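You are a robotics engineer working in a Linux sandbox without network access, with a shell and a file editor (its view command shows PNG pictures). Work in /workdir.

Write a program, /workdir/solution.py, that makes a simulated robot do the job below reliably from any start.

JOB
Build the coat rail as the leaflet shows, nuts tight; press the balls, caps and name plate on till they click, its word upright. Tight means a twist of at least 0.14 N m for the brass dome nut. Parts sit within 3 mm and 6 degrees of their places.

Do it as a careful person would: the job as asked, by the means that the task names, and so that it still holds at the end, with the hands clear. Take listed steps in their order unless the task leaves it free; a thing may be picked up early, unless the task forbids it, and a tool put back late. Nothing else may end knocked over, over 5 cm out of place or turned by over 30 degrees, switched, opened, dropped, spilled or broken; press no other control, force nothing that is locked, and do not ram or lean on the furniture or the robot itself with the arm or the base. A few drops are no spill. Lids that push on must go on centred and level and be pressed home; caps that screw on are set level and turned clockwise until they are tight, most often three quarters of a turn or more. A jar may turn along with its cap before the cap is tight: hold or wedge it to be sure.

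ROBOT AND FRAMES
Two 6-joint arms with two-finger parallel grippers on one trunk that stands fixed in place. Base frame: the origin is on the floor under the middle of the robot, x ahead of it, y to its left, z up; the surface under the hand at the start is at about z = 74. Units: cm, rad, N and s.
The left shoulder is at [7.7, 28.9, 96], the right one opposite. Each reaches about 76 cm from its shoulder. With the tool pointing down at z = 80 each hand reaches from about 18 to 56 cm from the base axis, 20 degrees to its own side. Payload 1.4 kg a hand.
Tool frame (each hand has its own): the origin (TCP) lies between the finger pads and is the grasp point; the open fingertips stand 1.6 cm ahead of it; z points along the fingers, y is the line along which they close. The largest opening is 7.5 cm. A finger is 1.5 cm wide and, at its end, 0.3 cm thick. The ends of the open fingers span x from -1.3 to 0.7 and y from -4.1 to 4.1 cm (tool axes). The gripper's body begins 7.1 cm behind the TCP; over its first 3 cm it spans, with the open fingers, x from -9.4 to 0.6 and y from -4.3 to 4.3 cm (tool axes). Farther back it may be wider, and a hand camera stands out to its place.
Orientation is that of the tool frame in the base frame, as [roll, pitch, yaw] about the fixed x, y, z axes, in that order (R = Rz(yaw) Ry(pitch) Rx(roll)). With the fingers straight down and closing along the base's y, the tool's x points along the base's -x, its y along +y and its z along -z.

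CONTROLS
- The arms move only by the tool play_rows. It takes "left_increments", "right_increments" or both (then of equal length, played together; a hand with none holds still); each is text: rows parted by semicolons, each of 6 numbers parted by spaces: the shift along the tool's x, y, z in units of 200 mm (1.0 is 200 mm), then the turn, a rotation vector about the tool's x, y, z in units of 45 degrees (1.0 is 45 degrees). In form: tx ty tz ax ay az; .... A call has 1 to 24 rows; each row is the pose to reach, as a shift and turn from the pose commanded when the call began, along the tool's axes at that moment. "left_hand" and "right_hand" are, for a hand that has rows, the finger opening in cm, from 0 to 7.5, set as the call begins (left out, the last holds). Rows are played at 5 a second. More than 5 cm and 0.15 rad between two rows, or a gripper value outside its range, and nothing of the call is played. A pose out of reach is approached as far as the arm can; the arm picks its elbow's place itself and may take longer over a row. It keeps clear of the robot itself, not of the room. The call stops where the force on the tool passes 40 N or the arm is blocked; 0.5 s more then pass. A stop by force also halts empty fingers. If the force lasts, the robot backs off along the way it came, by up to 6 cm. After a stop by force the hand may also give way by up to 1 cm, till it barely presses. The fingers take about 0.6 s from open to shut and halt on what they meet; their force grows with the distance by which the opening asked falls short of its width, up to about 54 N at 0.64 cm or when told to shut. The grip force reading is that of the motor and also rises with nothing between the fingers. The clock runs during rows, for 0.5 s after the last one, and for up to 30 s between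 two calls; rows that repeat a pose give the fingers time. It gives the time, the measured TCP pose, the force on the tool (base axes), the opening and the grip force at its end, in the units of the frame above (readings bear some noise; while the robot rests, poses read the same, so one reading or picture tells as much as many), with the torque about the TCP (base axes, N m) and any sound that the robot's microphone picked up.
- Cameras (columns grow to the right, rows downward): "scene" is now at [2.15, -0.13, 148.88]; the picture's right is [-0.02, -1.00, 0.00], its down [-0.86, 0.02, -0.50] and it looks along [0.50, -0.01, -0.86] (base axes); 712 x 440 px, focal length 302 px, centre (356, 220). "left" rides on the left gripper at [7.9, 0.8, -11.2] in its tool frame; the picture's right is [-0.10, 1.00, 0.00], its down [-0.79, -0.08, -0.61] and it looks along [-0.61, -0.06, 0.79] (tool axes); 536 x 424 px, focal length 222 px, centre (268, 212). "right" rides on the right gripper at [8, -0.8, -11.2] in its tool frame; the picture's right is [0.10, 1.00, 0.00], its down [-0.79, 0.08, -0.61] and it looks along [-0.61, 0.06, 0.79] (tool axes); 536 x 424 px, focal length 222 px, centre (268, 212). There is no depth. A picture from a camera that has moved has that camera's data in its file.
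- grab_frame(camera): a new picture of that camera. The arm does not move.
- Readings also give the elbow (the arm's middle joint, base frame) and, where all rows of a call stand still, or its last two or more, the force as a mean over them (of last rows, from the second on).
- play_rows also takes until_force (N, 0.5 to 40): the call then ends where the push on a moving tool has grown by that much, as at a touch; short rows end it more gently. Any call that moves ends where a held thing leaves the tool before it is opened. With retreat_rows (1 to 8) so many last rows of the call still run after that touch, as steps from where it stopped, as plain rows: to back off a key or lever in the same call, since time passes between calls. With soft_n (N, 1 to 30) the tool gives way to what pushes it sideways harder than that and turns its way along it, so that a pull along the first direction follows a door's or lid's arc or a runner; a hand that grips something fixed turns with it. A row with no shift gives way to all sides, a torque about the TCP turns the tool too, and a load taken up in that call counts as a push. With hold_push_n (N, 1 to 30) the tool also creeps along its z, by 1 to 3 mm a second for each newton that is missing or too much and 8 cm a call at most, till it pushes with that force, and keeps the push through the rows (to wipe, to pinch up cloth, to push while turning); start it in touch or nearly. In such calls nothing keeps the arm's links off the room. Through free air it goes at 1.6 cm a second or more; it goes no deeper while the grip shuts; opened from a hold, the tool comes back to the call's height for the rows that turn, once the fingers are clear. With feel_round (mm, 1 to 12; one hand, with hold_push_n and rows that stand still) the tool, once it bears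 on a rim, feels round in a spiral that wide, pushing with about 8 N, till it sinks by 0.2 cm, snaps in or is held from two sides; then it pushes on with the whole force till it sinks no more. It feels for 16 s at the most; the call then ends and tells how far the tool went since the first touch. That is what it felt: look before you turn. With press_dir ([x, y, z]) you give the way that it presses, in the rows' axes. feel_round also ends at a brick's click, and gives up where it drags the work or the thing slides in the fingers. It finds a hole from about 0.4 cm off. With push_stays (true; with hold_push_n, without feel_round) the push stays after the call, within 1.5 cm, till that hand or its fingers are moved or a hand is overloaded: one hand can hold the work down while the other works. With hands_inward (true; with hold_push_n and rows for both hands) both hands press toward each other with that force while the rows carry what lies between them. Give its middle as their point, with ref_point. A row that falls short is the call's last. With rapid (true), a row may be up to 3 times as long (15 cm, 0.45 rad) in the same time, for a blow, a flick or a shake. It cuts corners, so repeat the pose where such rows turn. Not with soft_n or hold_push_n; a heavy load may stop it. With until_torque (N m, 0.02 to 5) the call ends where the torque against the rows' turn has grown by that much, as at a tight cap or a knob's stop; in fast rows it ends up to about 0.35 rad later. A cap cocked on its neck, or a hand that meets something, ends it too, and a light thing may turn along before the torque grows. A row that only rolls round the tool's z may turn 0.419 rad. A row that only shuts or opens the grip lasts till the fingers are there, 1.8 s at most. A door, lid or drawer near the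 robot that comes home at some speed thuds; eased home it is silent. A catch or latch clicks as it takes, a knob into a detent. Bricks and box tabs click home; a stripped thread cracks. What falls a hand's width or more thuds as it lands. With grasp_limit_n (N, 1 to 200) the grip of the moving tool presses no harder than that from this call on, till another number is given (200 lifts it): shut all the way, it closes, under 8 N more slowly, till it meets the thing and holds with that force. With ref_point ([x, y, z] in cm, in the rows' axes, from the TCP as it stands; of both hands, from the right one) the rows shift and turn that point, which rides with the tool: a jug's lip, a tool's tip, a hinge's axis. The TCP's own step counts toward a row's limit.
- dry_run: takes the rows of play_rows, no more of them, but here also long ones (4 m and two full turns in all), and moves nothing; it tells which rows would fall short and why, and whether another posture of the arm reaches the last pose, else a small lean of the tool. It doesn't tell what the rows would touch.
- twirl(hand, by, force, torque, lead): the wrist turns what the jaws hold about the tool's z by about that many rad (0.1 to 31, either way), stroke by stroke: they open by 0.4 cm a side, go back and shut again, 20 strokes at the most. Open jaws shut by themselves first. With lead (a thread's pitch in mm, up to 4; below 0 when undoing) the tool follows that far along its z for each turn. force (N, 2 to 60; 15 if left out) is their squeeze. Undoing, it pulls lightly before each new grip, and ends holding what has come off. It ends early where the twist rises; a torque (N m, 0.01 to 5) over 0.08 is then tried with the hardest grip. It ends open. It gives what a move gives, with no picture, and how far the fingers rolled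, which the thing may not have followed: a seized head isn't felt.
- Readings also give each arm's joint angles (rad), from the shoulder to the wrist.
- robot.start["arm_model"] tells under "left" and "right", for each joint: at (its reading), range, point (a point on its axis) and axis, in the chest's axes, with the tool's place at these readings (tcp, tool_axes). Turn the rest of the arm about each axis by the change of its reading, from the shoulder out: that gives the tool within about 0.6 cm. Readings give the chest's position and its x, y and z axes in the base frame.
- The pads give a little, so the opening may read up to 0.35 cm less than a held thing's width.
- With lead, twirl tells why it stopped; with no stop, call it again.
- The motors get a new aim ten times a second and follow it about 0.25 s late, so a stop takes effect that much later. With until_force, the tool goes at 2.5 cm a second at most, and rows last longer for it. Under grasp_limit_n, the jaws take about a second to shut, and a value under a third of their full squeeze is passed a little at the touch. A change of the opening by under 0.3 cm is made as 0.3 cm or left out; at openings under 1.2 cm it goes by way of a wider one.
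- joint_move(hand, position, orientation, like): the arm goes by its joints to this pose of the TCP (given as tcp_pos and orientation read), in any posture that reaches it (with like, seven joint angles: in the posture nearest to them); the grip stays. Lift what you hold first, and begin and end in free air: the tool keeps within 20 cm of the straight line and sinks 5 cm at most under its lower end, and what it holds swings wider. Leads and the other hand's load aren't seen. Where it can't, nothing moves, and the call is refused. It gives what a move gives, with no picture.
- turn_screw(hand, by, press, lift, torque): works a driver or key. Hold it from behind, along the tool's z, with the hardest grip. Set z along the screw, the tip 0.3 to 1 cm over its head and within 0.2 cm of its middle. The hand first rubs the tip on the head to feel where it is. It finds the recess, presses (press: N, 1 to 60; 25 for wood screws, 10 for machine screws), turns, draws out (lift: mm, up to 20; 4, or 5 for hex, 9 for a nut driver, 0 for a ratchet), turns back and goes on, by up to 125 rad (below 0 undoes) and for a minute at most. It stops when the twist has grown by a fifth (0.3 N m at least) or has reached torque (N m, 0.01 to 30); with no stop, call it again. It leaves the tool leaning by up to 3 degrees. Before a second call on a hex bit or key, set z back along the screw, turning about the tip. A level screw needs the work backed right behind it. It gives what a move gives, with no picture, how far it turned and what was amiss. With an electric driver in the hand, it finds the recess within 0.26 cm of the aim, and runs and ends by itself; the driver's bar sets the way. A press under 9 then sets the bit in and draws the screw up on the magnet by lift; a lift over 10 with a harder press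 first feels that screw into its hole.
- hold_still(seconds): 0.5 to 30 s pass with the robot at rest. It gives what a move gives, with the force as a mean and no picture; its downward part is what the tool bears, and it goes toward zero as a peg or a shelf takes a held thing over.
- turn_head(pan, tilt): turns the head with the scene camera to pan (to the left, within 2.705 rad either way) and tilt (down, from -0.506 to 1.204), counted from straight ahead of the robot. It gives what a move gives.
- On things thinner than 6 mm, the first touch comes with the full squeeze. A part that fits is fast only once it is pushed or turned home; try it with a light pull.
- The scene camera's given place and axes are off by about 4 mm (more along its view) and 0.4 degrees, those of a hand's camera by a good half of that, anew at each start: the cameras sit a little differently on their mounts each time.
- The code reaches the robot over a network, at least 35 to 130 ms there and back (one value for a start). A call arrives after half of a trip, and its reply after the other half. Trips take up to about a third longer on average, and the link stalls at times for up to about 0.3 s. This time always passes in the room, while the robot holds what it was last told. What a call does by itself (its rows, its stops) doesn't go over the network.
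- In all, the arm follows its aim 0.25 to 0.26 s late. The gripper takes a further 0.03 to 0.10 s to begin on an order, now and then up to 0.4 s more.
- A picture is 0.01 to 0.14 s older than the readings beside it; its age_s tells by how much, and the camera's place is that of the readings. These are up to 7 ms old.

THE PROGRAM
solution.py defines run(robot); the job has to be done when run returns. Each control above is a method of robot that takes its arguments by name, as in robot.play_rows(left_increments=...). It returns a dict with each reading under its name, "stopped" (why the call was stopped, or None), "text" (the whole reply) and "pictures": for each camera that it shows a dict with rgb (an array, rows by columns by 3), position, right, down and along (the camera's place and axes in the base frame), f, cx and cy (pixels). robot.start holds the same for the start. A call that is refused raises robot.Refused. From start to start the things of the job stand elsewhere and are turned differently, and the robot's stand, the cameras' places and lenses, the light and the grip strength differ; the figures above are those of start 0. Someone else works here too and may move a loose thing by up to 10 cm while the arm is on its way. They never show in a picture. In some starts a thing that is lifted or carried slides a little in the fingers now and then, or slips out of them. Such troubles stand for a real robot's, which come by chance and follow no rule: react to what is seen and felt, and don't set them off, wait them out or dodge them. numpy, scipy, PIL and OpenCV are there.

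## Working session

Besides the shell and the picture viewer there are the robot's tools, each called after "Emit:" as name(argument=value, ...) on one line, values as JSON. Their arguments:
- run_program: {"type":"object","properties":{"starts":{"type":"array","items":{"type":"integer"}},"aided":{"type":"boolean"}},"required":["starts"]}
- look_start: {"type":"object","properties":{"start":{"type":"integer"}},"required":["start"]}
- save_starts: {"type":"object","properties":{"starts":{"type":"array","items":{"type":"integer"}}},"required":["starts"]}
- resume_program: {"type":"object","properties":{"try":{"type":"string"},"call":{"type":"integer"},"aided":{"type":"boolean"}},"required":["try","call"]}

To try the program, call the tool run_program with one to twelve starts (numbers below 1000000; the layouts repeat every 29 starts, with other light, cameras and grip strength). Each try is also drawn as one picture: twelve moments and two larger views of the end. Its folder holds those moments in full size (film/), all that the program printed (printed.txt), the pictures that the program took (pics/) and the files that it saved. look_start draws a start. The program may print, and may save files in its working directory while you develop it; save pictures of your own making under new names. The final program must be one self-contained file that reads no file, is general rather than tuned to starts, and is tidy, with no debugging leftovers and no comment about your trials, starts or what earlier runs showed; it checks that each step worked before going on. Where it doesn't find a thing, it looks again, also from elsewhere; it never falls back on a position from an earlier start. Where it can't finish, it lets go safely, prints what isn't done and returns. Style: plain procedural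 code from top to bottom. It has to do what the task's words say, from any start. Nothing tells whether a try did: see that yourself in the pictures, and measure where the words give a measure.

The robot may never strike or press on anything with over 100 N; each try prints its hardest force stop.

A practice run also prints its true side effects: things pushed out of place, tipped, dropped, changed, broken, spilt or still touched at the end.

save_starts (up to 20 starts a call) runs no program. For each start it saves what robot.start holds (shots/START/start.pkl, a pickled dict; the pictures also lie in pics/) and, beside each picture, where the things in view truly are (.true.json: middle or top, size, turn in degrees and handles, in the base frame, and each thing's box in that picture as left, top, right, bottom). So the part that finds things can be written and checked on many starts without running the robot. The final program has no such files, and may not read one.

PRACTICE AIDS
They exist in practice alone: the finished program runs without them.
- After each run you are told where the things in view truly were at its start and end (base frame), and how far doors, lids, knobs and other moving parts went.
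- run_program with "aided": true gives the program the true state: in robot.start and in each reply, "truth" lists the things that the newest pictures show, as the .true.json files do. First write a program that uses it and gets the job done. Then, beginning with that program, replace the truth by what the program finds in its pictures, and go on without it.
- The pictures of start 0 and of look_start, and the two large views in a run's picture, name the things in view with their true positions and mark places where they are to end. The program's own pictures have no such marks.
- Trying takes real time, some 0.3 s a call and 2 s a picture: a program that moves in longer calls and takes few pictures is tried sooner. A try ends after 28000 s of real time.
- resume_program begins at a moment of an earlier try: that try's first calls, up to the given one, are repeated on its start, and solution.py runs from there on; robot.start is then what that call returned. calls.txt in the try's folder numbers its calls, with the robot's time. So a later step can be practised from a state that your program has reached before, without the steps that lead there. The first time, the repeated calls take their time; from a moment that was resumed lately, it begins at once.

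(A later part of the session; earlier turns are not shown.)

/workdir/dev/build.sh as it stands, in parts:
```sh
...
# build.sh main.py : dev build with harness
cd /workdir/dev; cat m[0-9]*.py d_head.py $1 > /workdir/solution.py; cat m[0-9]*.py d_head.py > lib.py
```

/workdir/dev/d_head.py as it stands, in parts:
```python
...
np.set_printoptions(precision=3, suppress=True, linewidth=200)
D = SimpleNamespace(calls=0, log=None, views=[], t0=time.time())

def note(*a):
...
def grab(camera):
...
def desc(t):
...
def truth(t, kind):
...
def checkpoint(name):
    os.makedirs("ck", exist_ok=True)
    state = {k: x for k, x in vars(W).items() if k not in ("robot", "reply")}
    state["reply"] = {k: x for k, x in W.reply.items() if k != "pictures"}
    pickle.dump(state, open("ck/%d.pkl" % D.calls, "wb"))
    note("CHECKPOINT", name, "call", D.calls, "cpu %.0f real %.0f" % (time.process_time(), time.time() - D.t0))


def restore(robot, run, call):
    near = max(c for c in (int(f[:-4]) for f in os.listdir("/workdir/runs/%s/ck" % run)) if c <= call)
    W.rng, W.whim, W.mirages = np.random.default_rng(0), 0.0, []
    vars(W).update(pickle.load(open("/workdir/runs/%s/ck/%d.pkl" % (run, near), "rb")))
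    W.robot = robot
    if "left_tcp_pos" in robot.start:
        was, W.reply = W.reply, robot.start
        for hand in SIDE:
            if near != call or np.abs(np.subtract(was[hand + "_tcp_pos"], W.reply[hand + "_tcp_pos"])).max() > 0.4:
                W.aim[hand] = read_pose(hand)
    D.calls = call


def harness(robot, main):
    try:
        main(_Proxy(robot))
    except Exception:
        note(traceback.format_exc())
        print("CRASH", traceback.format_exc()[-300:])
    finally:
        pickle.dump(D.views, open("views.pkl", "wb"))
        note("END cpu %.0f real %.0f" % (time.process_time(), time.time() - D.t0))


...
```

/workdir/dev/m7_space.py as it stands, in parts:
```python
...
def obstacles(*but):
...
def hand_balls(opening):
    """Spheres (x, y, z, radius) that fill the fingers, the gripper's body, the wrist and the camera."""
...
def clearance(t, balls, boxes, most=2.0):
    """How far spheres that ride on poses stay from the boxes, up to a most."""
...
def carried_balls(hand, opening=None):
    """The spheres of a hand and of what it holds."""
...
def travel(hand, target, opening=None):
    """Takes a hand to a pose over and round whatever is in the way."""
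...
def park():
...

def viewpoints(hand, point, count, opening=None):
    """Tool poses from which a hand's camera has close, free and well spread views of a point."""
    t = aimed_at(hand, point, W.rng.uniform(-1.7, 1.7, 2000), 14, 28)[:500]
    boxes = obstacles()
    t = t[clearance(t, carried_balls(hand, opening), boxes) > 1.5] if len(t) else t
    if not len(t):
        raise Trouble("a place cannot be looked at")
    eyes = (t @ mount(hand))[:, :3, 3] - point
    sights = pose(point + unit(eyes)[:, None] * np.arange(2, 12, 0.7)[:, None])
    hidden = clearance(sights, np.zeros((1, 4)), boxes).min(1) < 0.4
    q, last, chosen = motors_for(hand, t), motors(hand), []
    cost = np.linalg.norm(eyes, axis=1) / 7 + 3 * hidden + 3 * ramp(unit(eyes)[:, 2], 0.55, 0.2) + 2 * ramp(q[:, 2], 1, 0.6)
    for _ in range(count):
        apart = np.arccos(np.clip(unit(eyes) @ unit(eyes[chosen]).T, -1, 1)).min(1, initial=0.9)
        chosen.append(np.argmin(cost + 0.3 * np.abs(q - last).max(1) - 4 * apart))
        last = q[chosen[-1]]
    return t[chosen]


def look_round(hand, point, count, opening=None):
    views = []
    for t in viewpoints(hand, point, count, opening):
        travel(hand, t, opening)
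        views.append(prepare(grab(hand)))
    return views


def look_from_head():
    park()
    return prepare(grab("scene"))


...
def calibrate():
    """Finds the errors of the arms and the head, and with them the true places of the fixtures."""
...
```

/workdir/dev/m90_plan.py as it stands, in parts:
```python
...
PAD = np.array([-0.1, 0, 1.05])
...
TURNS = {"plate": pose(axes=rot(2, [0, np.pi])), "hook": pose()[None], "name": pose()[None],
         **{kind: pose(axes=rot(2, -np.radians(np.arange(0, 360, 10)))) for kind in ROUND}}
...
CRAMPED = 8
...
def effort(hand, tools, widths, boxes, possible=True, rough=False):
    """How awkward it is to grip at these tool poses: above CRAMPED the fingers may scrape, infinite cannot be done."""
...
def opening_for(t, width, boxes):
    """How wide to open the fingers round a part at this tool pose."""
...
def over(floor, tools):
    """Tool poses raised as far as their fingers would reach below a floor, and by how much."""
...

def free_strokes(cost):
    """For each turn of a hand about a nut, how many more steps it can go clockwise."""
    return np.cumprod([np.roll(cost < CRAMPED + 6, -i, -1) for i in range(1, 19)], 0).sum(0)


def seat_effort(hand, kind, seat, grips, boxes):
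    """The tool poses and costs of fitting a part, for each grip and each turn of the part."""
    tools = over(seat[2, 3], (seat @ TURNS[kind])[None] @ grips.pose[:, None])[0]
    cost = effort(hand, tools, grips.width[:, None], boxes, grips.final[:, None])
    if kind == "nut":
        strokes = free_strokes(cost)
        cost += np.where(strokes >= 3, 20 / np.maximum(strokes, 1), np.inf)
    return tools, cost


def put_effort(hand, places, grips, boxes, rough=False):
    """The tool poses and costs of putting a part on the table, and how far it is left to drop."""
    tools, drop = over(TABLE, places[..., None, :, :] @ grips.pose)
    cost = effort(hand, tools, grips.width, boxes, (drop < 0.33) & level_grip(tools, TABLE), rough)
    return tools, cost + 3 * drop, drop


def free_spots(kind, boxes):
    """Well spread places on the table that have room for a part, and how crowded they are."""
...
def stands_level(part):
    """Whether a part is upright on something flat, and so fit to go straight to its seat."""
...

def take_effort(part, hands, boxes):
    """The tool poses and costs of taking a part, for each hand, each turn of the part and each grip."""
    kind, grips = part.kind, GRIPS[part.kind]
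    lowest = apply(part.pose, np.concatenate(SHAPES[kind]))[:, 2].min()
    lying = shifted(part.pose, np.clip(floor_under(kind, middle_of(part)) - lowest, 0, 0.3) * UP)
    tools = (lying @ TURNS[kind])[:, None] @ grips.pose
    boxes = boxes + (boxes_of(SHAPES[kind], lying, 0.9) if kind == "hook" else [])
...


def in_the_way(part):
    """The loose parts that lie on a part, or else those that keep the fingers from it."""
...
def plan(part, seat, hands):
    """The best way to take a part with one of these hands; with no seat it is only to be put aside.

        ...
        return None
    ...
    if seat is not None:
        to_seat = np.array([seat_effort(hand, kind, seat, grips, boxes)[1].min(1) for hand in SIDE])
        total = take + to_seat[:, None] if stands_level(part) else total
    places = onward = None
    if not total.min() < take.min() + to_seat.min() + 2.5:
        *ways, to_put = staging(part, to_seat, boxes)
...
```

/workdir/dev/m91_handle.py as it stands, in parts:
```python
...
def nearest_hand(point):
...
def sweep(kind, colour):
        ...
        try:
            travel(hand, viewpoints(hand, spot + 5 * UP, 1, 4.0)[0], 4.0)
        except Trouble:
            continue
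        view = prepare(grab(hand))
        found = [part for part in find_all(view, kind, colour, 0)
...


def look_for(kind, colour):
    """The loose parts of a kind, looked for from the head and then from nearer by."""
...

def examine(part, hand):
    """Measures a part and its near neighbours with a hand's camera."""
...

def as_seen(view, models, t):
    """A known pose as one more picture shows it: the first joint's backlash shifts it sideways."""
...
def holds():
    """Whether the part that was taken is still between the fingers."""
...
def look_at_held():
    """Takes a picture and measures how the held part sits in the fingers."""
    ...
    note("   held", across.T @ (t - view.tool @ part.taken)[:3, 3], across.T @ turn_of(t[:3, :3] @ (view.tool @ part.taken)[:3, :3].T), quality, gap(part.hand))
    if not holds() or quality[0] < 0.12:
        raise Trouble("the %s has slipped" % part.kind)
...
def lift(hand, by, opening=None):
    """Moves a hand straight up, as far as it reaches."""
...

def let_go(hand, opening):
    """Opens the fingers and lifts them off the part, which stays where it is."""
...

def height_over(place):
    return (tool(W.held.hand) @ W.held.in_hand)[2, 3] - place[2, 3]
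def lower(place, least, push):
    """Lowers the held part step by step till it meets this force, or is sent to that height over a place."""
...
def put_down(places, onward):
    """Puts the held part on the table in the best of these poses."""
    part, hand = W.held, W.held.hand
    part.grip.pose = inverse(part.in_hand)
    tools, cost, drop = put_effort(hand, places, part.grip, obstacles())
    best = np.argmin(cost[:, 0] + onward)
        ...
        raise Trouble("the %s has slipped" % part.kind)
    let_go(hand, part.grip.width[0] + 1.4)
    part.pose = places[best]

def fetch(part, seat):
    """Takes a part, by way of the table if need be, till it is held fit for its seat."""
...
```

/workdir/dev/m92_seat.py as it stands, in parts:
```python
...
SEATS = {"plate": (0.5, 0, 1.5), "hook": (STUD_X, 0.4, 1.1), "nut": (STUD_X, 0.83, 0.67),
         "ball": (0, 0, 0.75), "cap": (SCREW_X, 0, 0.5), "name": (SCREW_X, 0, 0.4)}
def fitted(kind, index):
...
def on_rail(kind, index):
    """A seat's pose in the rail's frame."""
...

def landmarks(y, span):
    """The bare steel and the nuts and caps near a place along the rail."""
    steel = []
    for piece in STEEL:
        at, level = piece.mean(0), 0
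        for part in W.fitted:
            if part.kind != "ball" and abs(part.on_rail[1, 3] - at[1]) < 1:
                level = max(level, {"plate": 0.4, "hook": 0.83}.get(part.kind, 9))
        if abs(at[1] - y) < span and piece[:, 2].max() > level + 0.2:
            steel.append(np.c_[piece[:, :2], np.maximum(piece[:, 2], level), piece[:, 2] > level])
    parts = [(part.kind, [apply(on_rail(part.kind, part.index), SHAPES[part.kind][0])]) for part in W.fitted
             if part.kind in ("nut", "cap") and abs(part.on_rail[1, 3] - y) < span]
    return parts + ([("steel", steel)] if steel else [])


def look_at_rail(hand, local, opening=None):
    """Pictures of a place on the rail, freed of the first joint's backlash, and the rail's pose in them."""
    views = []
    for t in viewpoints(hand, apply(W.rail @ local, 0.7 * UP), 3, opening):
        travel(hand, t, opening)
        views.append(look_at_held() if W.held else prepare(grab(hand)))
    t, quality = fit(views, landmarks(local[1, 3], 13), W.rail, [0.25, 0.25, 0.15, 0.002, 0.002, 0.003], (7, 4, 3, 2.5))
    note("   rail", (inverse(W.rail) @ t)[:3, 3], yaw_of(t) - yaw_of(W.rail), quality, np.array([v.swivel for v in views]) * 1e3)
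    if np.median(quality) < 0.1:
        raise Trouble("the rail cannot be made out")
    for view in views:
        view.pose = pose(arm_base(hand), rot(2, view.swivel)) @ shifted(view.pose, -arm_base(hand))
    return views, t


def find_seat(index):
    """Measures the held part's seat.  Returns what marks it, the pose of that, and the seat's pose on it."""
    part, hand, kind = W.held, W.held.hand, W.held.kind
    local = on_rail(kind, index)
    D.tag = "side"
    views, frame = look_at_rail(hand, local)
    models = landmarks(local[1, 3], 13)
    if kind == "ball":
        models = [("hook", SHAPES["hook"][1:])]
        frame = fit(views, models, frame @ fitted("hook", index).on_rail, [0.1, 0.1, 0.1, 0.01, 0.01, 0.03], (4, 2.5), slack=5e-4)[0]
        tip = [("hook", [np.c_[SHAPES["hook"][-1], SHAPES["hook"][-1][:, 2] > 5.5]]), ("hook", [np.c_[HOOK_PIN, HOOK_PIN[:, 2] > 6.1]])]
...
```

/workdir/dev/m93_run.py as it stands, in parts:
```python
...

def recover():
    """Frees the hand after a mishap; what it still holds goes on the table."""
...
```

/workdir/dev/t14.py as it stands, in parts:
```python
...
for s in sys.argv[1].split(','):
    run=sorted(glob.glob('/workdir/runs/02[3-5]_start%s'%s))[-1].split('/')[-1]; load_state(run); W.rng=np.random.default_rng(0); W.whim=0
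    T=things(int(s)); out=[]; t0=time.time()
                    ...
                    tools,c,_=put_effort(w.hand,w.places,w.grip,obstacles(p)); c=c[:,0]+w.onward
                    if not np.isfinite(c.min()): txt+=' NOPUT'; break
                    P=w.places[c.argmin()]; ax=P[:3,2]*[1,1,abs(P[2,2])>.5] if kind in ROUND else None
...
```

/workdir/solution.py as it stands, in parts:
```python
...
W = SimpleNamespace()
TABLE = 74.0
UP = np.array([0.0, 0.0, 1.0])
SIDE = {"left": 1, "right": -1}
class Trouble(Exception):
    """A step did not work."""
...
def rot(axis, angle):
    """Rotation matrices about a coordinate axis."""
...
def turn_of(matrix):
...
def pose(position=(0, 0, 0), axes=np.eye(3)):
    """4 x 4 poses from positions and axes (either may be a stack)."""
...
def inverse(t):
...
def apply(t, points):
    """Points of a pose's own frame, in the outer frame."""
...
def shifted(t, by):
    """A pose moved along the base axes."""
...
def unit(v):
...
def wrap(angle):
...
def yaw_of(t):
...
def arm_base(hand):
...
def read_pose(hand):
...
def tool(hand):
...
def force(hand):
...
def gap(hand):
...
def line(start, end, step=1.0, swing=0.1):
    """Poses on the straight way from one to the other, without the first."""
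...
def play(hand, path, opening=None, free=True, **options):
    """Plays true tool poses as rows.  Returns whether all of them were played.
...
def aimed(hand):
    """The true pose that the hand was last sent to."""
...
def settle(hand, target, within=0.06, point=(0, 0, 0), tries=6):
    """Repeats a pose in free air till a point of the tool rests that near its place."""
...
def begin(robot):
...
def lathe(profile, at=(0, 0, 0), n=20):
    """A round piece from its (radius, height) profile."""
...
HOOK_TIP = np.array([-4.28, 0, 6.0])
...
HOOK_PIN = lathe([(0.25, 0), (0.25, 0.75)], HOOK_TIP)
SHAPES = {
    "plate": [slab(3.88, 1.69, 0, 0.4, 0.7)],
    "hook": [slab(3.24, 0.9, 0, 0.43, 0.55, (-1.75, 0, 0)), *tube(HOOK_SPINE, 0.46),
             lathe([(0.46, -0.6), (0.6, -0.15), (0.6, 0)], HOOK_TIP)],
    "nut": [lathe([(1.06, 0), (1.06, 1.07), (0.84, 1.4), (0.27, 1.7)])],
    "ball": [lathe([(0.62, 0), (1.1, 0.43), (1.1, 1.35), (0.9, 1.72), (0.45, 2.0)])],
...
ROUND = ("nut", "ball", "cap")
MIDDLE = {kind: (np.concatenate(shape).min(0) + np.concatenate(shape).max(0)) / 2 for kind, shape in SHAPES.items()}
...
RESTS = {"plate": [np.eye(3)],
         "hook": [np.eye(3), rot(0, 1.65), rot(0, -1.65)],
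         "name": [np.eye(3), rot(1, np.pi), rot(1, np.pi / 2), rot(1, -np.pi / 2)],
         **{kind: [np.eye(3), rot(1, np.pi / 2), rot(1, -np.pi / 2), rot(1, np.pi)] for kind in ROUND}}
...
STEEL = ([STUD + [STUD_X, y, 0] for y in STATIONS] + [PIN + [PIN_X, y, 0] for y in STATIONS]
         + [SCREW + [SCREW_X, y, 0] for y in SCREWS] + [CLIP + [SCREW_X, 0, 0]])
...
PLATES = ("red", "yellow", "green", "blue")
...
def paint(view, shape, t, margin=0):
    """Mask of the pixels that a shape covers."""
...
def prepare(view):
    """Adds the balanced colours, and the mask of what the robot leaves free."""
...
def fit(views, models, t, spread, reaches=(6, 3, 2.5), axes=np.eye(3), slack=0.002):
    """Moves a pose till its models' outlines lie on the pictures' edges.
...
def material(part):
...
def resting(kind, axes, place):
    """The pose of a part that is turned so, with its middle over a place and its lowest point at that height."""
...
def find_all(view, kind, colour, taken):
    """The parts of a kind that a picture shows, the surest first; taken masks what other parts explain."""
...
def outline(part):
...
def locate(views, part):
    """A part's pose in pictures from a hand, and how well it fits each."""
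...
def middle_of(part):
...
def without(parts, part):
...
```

```bash
cd /workdir/dev; python - <<'E'
def sub(f,a,b,n=1):
    s=open(f).read(); assert s.count(a)>=1,(f,a); open(f,'w').write(s.replace(a,b) if n==0 else s.replace(a,b,n))
def cut(f,start,end,new=''):
    s=open(f).read(); i=s.index(start); j=s.index(end,i) if end else len(s); open(f,'w').write(s[:i]+new+s[j:])
cut('m90_plan.py','def free_strokes','def put_effort','''def free_strokes(cost):
    """For each turn of a hand about a nut, how many steps it can go on clockwise, and the cost of such strokes."""
    ahead = np.array([np.roll(cost, -i, -1) for i in range(19)])
    steps = 4 + np.cumprod(ahead[5:] < CRAMPED, 0).sum(0)
    return steps, ahead[:5].max(0) + 20 / steps


def seat_effort(hand, kind, seat, grips, boxes):
    """The costs of fitting a part, for each grip and each turn of the part."""
    tools = over(seat[2, 3], (seat @ TURNS[kind])[None] @ grips.pose[:, None])[0]
    cost = effort(hand, tools, grips.width[:, None], boxes, grips.final[:, None])
    return free_strokes(cost)[1] if kind == "nut" else cost


''')
sub('m90_plan.py','seat_effort(hand, kind, seat, grips, boxes)[1].min(1)','seat_effort(hand, kind, seat, grips, boxes).min(1)')
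sub('m90_plan.py','total = take + to_seat[:, None] if stands_level(part) else total','total = take + to_seat[:, None] if stands_level(part) or is_on(part, seat) else total')
sub('m90_plan.py','def take_effort','''def is_on(part, seat):
    """Whether a part lies on its seat, though maybe not yet fast."""
    off = inverse(seat) @ part.pose
    turned = abs(wrap(yaw_of(off) * len(TURNS[part.kind]))) / len(TURNS[part.kind])
    height = 0.45 if part.kind in ("plate", "hook") else 0.9
    return np.hypot(*off[:2, 3]) < 0.6 and abs(off[2, 3]) < height and off[2, 2] > 0.985 and turned < 0.15


def take_effort''')
sub('m90_plan.py','    if not total.min() < take.min() + to_seat.min() + 2.5:','    if not total.min() < take.min() + to_seat.min() + 2.5:')

cut('m91_handle.py','def examine','def as_seen','''def measure_neighbours(views, part):
    """Measures the small parts near one, and notes those that the head has missed."""
    view = max(views, key=lambda one: unit(one.pose[:3, 3] - middle_of(part))[2])
    taken = 1 - paint(view, [lathe([(6, -1), (6, 1)])], pose(middle_of(part)))
    if material(part) not in ("red", "green", "blue"):
        taken |= paint(view, SHAPES[part.kind], part.pose, 2)
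    known = [one for one in without(W.parts, part) if np.linalg.norm(middle_of(one) - middle_of(part)) < 8]
    for one in known:
        if one.kind in ROUND:
            t, quality = locate(views, one)
            one.pose = t if np.median(quality) > 0.2 else one.pose
        taken |= paint(view, SHAPES[one.kind], one.pose, 2) * (material(one) not in ("red", "green", "blue"))
    for kind in ("nut", "ball"):
        for one in find_all(view, kind, None, taken)[:2]:
            one.pose, quality = locate(views, one)
            note("   neighbour", kind, middle_of(one), one.score, quality)
            if np.sort(quality)[1] > 0.3 and all(np.linalg.norm(middle_of(one) - middle_of(old)) > 1.3 for old in W.parts):
                W.parts.append(one)


def examine(part, hand):
    """Measures a part and its near neighbours with a hand's camera."""
    D.tag = "examine"
    views = look_round(hand, middle_of(part), 3)
    t, quality = locate(views, part)
    note("examine", hand, material(part), middle_of(part), "->", apply(t, MIDDLE[part.kind]), "tilt %.0f yaw %.0f" % (np.degrees(np.arccos(min(t[2, 2], 1))), np.degrees(yaw_of(t))), quality); truth(t, part.kind)
    if np.median(quality) < (0.5 if part.kind == "name" else 0.15):
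        W.mirages.append(part)
        raise Trouble("a %s is not where it was seen" % part.kind)
    part.pose, part.hand = t, hand
    measure_neighbours(views, part)


''')
sub('m91_handle.py','travel(hand, viewpoints(hand, spot + 5 * UP, 1, 4.0)[0], 4.0)\n        except Trouble:\n            continue\n        view = prepare(grab(hand))','view = look_round(hand, spot + 5 * UP, 1)[0]\n        except Trouble:\n            continue')
sub('m7_space.py','def viewpoints(hand, point, count, opening=None):','def viewpoints(hand, point, count):')
sub('m7_space.py','t[clearance(t, carried_balls(hand, opening), boxes) > 1.5]','t[clearance(t, hand_balls(4), boxes) > 1.5]')
cut('m7_space.py','def look_round','def look_from_head','''def look_round(hand, point, count):
    views = []
    for t in viewpoints(hand, point, count):
        travel(hand, t, 4)
        views.append(prepare(grab(hand)))
    return views


''')
sub('m91_handle.py','if not holds() or quality[0] < 0.12:','if not holds() or (quality[0] < 0.12 and part.kind not in ROUND):')
cut('m91_handle.py','def let_go','def height_over','''def let_go(hand):
    """Opens the fingers and lifts them off the held part, which stays where it is."""
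    part, W.held = W.held, None
    part.pose = tool(hand) @ part.in_hand
    opening = opening_for(tool(hand), part.grip.width[0], obstacles())
    W.parts.append(part)
    play(hand, [tool(hand)], free=False)
    play(hand, [aimed(hand)], opening, free=False)
    lift(hand, 3)


def grasp(part, way):
    """Closes the fingers on a part."""
    hand, grip, width = way.hand, way.grip.pose[0], way.grip.width[0]
    travel(hand, shifted(way.pose @ grip, 2.3 * UP), way.opening)
    D.tag = "over"
    t, quality = as_seen(prepare(grab(hand)), outline(part), way.pose)
    note("   over", (t - way.pose)[:3, 3], quality)
    if quality < 0.1:
        raise Trouble("a %s has moved" % part.kind)
    target = t @ grip
    before = force(hand)
    if not play(hand, line(aimed(hand), shifted(target, 0.3 * UP), 0.7)) or force(hand)[2] > max(before[2], 0) + 9:
        raise Trouble("the fingers met something")
    play(hand, [target])
    settle(hand, target, 0.1, PAD, 3)
    note("   down", apply(tool(hand), PAD) - apply(target, PAD), force(hand) - before)
    play(hand, [aimed(hand)] * 2, 0, free=False)
    note("   shut", gap(hand), width)
    if not -0.6 < gap(hand) - width < 0.3:
        play(hand, [aimed(hand)], max(way.opening, gap(hand) + 0.5), free=False)
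        raise Trouble("the fingers missed a %s" % part.kind)
    # The fingers draw the part to the middle between them.
    held = inverse(t) @ tool(hand)
    part.taken = part.in_hand = inverse(held @ pose([0, (inverse(held) @ grip)[1, 3], 0]))
    part.hand, part.gap, part.grip = hand, gap(hand), way.grip
    W.held, W.parts = part, without(W.parts, part)


def pick(part, way):
    grasp(part, way)
    lift(way.hand, 3)
    D.tag = "lifted"
    look_at_held()
    part.grip.pose = inverse(part.in_hand)


''')
sub('m91_handle.py','''    part.grip.pose = inverse(part.in_hand)
    tools, cost, drop = put_effort''','''    tools, cost, drop = put_effort''')
sub('m91_handle.py','let_go(hand, part.grip.width[0] + 1.4)','let_go(hand)')
cut('m91_handle.py','def fetch',None,'''def approach(part, seat):
    """A plan for taking a part, made after the hand that is to take it has measured it."""
    way = plan(part, seat, SIDE)
    if way is not None and way.hand != part.hand:
        examine(part, way.hand)
        way = plan(part, seat, [way.hand])
    if way is None:
        raise Trouble("a %s cannot be gripped" % part.kind)
    note("plan", way.hand, "direct" if way.places is None else "staged", way.cost, way.opening, desc(way.pose @ way.grip.pose[0]), way.grip.width)
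    return way


def make_ready(part, seat):
    """Frees a part, and puts it down and takes it anew till it can go straight to its seat.  Returns that last plan."""
    for _ in range(9):
        blockers = in_the_way(part)
        moved = blockers[W.rng.integers(len(blockers))] if blockers else part
        if blockers:
            note("ASIDE", material(moved), middle_of(moved))
            examine(moved, part.hand)
        way = approach(moved, None if blockers else seat)
        if way.places is None:
            return way
        pick(moved, way)
        put_down(way.places, way.onward)
        way = plan(part, seat, SIDE)
        examine(part, way.hand if way else part.hand)
    raise Trouble("a %s cannot be turned upright" % part.kind)
''')

cut('m92_seat.py','def landmarks',None,'''def landmarks(y, span):
    """The bare steel and the plates, nuts and caps near a place along the rail."""
    steel = []
    for piece in STEEL:
        at, level = piece.mean(0), 0
        for part in W.fitted:
            if part.kind != "ball" and abs(part.on_rail[1, 3] - at[1]) < 1:
                level = max(level, {"plate": 0.4, "hook": 0.83}.get(part.kind, 9))
        if abs(at[1] - y) < span and piece[:, 2].max() > level + 0.2:
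            steel.append(np.c_[piece[:, :2], np.maximum(piece[:, 2], level), piece[:, 2] > level])
    parts = [(material(part), [apply(on_rail(part.kind, part.index), SHAPES[part.kind][0])]) for part in W.fitted
             if part.kind in ("plate", "nut", "cap") and abs(part.on_rail[1, 3] - y) < span]
    return parts + ([("steel", steel)] if steel else [])


def look_at_rail(hand, local):
    """Pictures of a place on the rail, freed of the first joint's backlash, and the rail's pose in them."""
    for _ in range(3):
        views = look_round(hand, apply(W.rail @ local, 0.7 * UP), 3)
        t, quality = fit(views, landmarks(local[1, 3], 13), W.rail, [0.25, 0.25, 0.15, 0.002, 0.002, 0.003], (7, 4, 3, 2.5))
        note("   rail", (inverse(W.rail) @ t)[:3, 3], yaw_of(t) - yaw_of(W.rail), quality, np.array([v.swivel for v in views]) * 1e3)
        if np.median(quality) > 0.1:
            for view in views:
                view.pose = pose(arm_base(hand), rot(2, view.swivel)) @ shifted(view.pose, -arm_base(hand))
            return views, t
    raise Trouble("the rail cannot be made out")


def find_seat(hand, kind, index):
    """Measures a seat.  Returns what marks it, the pose of that, and the seat's pose on it."""
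    local = on_rail(kind, index)
    D.tag = "side"
    views, frame = look_at_rail(hand, local)
    if kind != "ball":
        return landmarks(local[1, 3], 13), frame, local
    neck = [("hook", SHAPES["hook"][1:])]
    frame = fit(views, neck, frame @ fitted("hook", index).on_rail, [0.1, 0.1, 0.1, 0.01, 0.01, 0.03], (4, 2.5), slack=5e-4)[0]
    end = [("hook", [np.c_[piece, piece[:, 2] > low]]) for piece, low in ((SHAPES["hook"][-1], 5.5), (HOOK_PIN, 6.1))]
    tip, quality = fit(views, end, frame, [0.06, 0.06, 0.06, 1e-4, 1e-4, 1e-4], (3, 2.5), slack=5e-4)
    note("   tip", apply(inverse(W.rail), apply(frame, HOOK_TIP)), (tip - frame)[:3, 3], quality)
    return neck, frame, inverse(frame) @ pose(apply(tip, HOOK_TIP))


def hover(index, models, frame, local):
    """Brings the held part down to just over its seat by sight.  Returns the seat as the hand sees it."""
    part, hand, kind = W.held, W.held.hand, W.held.kind
    cost = seat_effort(hand, kind, shifted(W.rail @ on_rail(kind, index), 0.2 * UP), part.grip, obstacles())[0]
    if not np.isfinite(cost.min()):
        raise Trouble("the %s is not held fit for its seat" % kind)
    local = local @ TURNS[kind][cost.argmin()]
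    points = {"plate": [[-1.2, 0, 0], [1.2, 0, 0]], "hook": [[-2.4, 0, 0], [0, 0, 0]]}.get(kind, [[0, 0, 0]])
    seat, least = frame @ local, SEATS[kind][2] + 0.35
    travel(hand, shifted(seat, (least + 1.5) * UP) @ inverse(part.in_hand))
    D.tag = "hover"
    for tries, rise in enumerate([1, 0.6, 0.3, 0] + [0.8, 0.5, 0.25, 0] * 2):
        play(hand, [shifted(seat, (least + rise) * UP) @ inverse(part.in_hand)])
        seen, quality = as_seen(look_at_held(), models, frame)
        seat = seen @ local
        miss = apply(tool(hand) @ part.in_hand, points) - apply(seat, points)
        note("   hover", miss.ravel(), (seen - frame)[:3, 3], quality, desc(tool(hand)))
        if rise == 0 and np.linalg.norm(miss[:, :2], axis=1).max() < 0.08 + 0.01 * tries:
            break
    return seat


def status(what, seat):
    hand = W.held.hand
    note("   " + what, (tool(hand) @ W.held.in_hand - seat)[:3, 3], "F", force(hand), "T", np.array(W.reply[hand + "_torque"]), "gap", gap(hand))
    D.rows.append((what, D.calls, hand, W.held.kind, W.aim[hand], read_pose(hand), force(hand), W.reply[hand + "_torque"]))


def about(t, centre, angles):
    """A pose turned clockwise about an upright axis."""
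    return pose(centre, rot(2, -np.asarray(angles))) @ shifted(t, -centre)


def work_down(seat, goal, radius=0.55):
    """Lowers the held part; where it bears too early, slides it round under a light push till it sinks on.

    Returns whether it got below the goal, a height over its seat."""
    hand = W.held.hand
    start, sideways = aimed(hand), unit(aimed(hand)[:3, 1] * [1, 1, 0])
    down, step, steps = 0.0, 0, 30
    for _ in range(90):
        height, push = height_over(seat), force(hand)[2]
        if W.snapped or height < -0.45 or (height < goal and push > 4):
            return True
        if step == steps or not holds():
            break
        if push > 4:
            step, down = step + 1, down - 0.08 * (push > 8)
        else:
            down += 0.13 if step else 0.2
        out, angle = radius * np.sqrt(step / steps), 0.7 * step - 0.7
        offset = out * (np.cos(angle) * np.cross(UP, sideways) + 0.8 * np.sin(angle) * sideways)
        twist = 0 if W.held.kind in ROUND else 0.12 * out * np.sin(1.1 * step)
        play(hand, [shifted(about(start, seat[:3, 3], twist), offset - down * UP)], free=False)
        status("work %d %.2f" % (step, down), seat)
    play(hand, [shifted(start, -down * UP)], free=False)
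    return False


def slide_on(seat):
    """Lowers a plate or a hook over its stud and pin.  Returns whether it went all the way."""
    return work_down(seat, 0.45 if W.held.kind == "plate" else 0.27)


def push_home(hand):
    """Pushes straight down, ever harder, till something snaps in.  Returns whether it did."""
    start = aimed(hand)
    for _ in range(10):
        if W.snapped or force(hand)[2] > 32:
            break
        if not play(hand, [shifted(aimed(hand), np.r_[force(hand)[:2] / 40, -0.25])], free=False):
            break
        status("push", W.seat)
    if not W.snapped:
        play(hand, [start], free=False)
    return W.snapped


def press_on(seat):
    """Presses a ball, a cap or the name plate home.  Returns whether it snapped in."""
    hand, W.seat = W.held.hand, seat
    if not work_down(seat, SEATS[W.held.kind][2] - 0.25) and W.held.kind == "ball":
        return False
    D.tag = "touch"; look_at_held()
    if not push_home(hand):
        D.tag = "pressed"; look_at_held()
        work_down(seat, height_over(seat) - 0.22)
    return push_home(hand)


def is_fast():
    """Whether the held part resists a light pull."""
    hand = W.held.hand
    start = tool(hand)
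    play(hand, [start], free=False)
    play(hand, line(start, shifted(start, 0.9 * UP), 0.3), free=False)
    note("   pull", (tool(hand) - start)[:3, 3], force(hand))
    fast = (tool(hand)[2, 3] - start[2, 3]) + force(hand)[2] / 15 < 0.35
    if fast:
        play(hand, [start], free=False)
    return fast


def turned_from(start, hand):
    """How far a hand is turned clockwise from a pose."""
    return (1 - turn_of(tool(hand)[:3, :3] @ start[:3, :3].T)[2]) % (2 * np.pi) - 1


def screw_on(seat):
    """Starts a nut on its stud and turns it down, stroke by stroke.  Returns whether it got tight."""
    part, hand = W.held, W.held.hand
    steps, cost = free_strokes(effort(hand, shifted(seat, 0.2 * UP) @ TURNS["nut"] @ inverse(part.in_hand), part.grip.width, obstacles()))
    first = cost.argmin()
    span, begun = np.radians(10 * steps[first]), wrap(-np.radians(10 * first))
    lower(seat, -0.1, 5)
    centre = (tool(hand) @ part.in_hand)[:3, 3]
    start, turned, stops = about(tool(hand), centre, -begun), max(span - begun, 0), 0
    play(hand, about(aimed(hand), centre, np.linspace(0, turned, int(turned / 0.13) + 2)), free=False, until_torque=0.3)
    status("started %.2f %.2f" % (span, begun), seat)
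    if not is_fast():
        return False
    angles = np.linspace(0, span, int(span / 0.26) + 2)
    for _ in range(150):
        stroke = about(shifted(start, -min(turned / 63, 0.55) * UP), centre, angles)
        back = stroke[angles < turned_from(start, hand) - 0.05][::-1]
        play(hand, np.r_[[aimed(hand)], back, stroke[:1]], 3.1, free=False, rapid=True)
        if stops:
            play(hand, stroke[:1], 0, free=False)
            free = play(hand, about(stroke[0], centre, np.arange(0.06, min(span, 0.9), 0.06)), free=False, until_torque=0.2)
        else:
            free = play(hand, np.r_[stroke[[0, 0]], stroke], 0, free=False, rapid=True, until_torque=0.14)
        status("stroke %.1f %.2f %s" % (turned, turned_from(start, hand), free), seat)
        turned += turned_from(start, hand)
        if not holds():
            raise Trouble("a nut has come off")
        stops = 0 if free else stops + 1
        if stops >= (3 if turned > 30 else 8):
            return True
    let_go(hand)
    raise Trouble("a nut does not get tight")


def check(part, index):
    """Looks whether a part sits in its place, and counts it as fitted."""
    local = on_rail(part.kind, index)
    D.tag = "check"
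    for _ in range(3):
        views, frame = look_at_rail(part.hand, local)
        spin = 1e-4 if part.kind in ROUND else 0.05
        t, quality = fit(views, outline(part), frame @ local, [0.3, 0.3, 0.3, 0.03, 0.03, spin], (7, 4, 2.5), slack=5e-4)
        off = inverse(frame @ local) @ t
        note("check", part.kind, index, off[:3, 3], turn_of(off[:3, :3]), quality); truth(t, part.kind)
        if np.median(quality) > 0.12 and np.abs(off[:3, 3]).max() < 0.42 and np.abs(turn_of(off[:3, :3])).max() < 0.12:
            break
    else:
        note("CHECK FAILED")
        if part.kind in ("plate", "hook"):
            raise Trouble("the %s does not sit in its place" % part.kind)
        off = np.eye(4)
    part.index, part.pose, part.on_rail = index, W.rail @ local @ off, local @ off
    W.parts = without(W.parts, part)
    W.fitted.append(part)
''')
cut('m93_run.py','def recover',None,'''FITTING = {"plate": slide_on, "hook": slide_on, "nut": screw_on, "ball": press_on, "cap": press_on, "name": press_on}
# The leaflet's steps, in their order.
STEPS = [(kind, index) for kind in FITTING for index in range({"cap": 2, "name": 1}.get(kind, 4))]


def recover():
    """Frees the hand after a mishap; what it still holds goes on the table."""
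    hand = W.working
    if hand is None:
        return
    lift(hand, 3)
    if not holds():
        W.held = None
        return
    part = W.held
    spots, crowding = free_spots(part.kind, obstacles())
    rests = rot(2, np.radians(np.arange(0, 360, 15)))[:, None] @ np.array(RESTS[part.kind])
    places = resting(part.kind, rests, spots[:, None, None])
    try:
        put_down(places.reshape(-1, 4, 4), (crowding[:, None, None] - places[..., 2, 2]).ravel())
    except Trouble as trouble:
        note("TROUBLE in recover", trouble)
        if holds():
            lower(pose(TABLE * UP), -2, 4)
            let_go(hand)
        W.held = None


def fit_part(kind, index):
    """Finds a part, fits it to its seat and checks it."""
    seat = W.rail @ on_rail(kind, index)
    found = look_for(kind, PLATES[index] if kind == "plate" else None)
    part = min(found, key=lambda one: np.linalg.norm(middle_of(one) - seat[:3, 3]) * (1 + 3 * W.whim * W.rng.random()))
    hand = nearest_hand(seat[:3, 3])
    examine(part, hand if np.linalg.norm((middle_of(part) - arm_base(hand))[:2]) < 58 else nearest_hand(middle_of(part)))
    if not is_on(part, seat):
        way = make_ready(part, seat)
        marks = find_seat(way.hand, kind, index)
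        pick(part, way)
        for _ in range(3):
            seat, W.snapped = hover(index, *marks), False
            checkpoint("hover %s %d" % (kind, index))
            if FITTING[kind](seat):
                break
            lift(part.hand, 2.5)
        else:
            raise Trouble("the %s does not go on" % kind)
        let_go(part.hand)
    elif FITTING[kind] is not slide_on:
        way, W.snapped = approach(part, seat), False
        grasp(part, way)
        if not FITTING[kind](shifted(way.pose, (seat - way.pose)[2, 3] * UP)):
            raise Trouble("the %s does not go on" % kind)
        let_go(part.hand)
    check(part, index)


def do_step(kind, index):
    """Tries a step, each time in a somewhat different way, till it has worked."""
    for attempt in range(TRIES):
        W.whim = min(0.4 * attempt, 2)
        try:
            return fit_part(kind, index)
        except (Trouble, W.robot.Refused) as trouble:
            note("TROUBLE", trouble)
            last = trouble
            recover()
    raise Trouble(last)


TRIES = 6
''')
sub('d_head.py','views=[], t0','views=[], rows=[], t0')
sub('d_head.py','''        pickle.dump(D.views, open("views.pkl", "wb"))
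''','''        pickle.dump(D.views, open("views.pkl", "wb"))
        pickle.dump(D.rows, open("rows.pkl", "wb"))
''')
sub('d_head.py','''    note("CHECKPOINT"''','''    if name.startswith("done"):
        pickle.dump(D.views, open("views.pkl", "wb"))
    note("CHECKPOINT"''')
sub('d_head.py','W.rng, W.whim, W.mirages = np.random.default_rng(0), 0.0, []','W.rng, W.whim, W.mirages, W.snapped = np.random.default_rng(0), 0.0, [], False',0)
E
cat > z1.py <<'E'

def main(robot):
    start = int(os.getcwd().split("start")[-1])
    begin(robot)
    calibrate()
    checkpoint("calibrated")
    k = start % 4
    failed = []
    for kind, index in [("cap", start % 2), ("name", 0), ("plate", k), ("hook", k), ("nut", k), ("ball", k)]:
        try:
            do_step(kind, index)
        except Trouble as e:
            note("GAVE UP", kind, index, e); failed.append(kind)
            if kind in ("plate", "hook", "nut"): break
        checkpoint("done %s %d" % (kind, index))
    park()
    print("failed", failed)

def run(robot):
    harness(robot, main)
E
sed -i 's/^TRIES = 6/TRIES = 3/' m93_run.py; ./build.sh z1.py; python -m pyflakes ../solution.py 2>/dev/null | head; python -c "import lib"; sed -i "s/if not np.isfinite(c.min()): txt/if not np.isfinite(c.min()): txt/; s/02\[3-5\]_start/023_start/" t14.py; export OMP_NUM_THREADS=1 OPENBLAS_NUM_THREADS=1; (python t14.py 0,1,4 > /tmp/a.txt 2>&1 &  python t14.py 9,7,2 > /tmp/b.txt 2>&1; wait; cat /tmp/a.txt /tmp/b.txt)
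```

```text
0 rail 54,10 L20(1.6) L10(0.0) L30(1.1) L30(1.7) | L40(1.4) LL10(0.0) LL20(0.1) L40(0.8) | RLL10(1.8) RL10(2.0) RL30(5.2) R30(34.2) | LLL10(0.0) R50(0.6) R40(0.2) R30(0.2) | RL10(0.0) R40(0.2) | L20(0.1) | 3s
1 rail 54,19 L10(0.0) L10(0.3) L10(0.0) L20(0.9) | L0(1.6) L10(0.0) L10(0.8) L20(0.1) | L10(2.1) L10(1.8) L10(2.4) L20(4.5) | L40(0.9) RL10(0.0) L50(0.3) R40(0.2) | L50(0.4) R40(0.2) |  FAIL(66,2 T0 Y12) | 1s
4 rail 54,25 L10(0.3) L10(0.0) L10(0.1) L10(0.4) | L20(0.1) L10(0.0) LcL10(0.0) L30(0.2) | RL10(1.8) LL10(1.8) L10(1.8) RL10(2.8) | L10(0.0) L40(0.3) R50(0.3) R40(0.2) | L40(0.2) L40(0.2) | RL20(0.1) | 1s
9 rail 64,10 L30(0.2) L30(0.7) L40(1.4) R50(3.7) | L30(0.2) LcL40(0.2)  FAIL(80,44 T0 Y96)LcL50(0.3)  FAIL(80,44 T0 Y96) | L30(6.2)  FAIL(42,-16 T0 Y0) FAIL(66,-29 T0 Y0) FAIL(75,-32 T0 Y0)  FAIL(42,-16 T0 Y0) FAIL(66,-29 T0 Y0)  FAIL(42,-16 T0 Y0) | L30(0.2) L40(0.2) L40(0.2) R40(0.2) | RL40(0.2) R40(0.2) |  FAIL(46,-14 T0 Y96) | 1s
7 rail 44,25 L-10(26.0) L-10(0.5) L-10(0.4) L-10(1.0) | LL10(0.0) LcL10(0.0) L10(0.0) L20(0.1) | RL0(1.5) LL-10(1.4) RL-10(1.4) RL0(1.5) | L40(0.2) L0(0.1) LLL10(0.0) R20(0.4) | L40(0.2) R10(0.1) | LL20(0.1) | 3s
2 rail 44,30 L-10(1.0) L-10(0.5) L-10(0.5) L-10(1.0) | L0(0.1) L10(0.0) L40(1.3) LcL10(0.0) | L0(1.5) LL0(1.5) L-10(1.5)  | LLL10(0.0) L10(0.0) LL10(0.0) L50(21.2) | L40(0.2) R30(0.2) | L20(0.7) | 2s
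```

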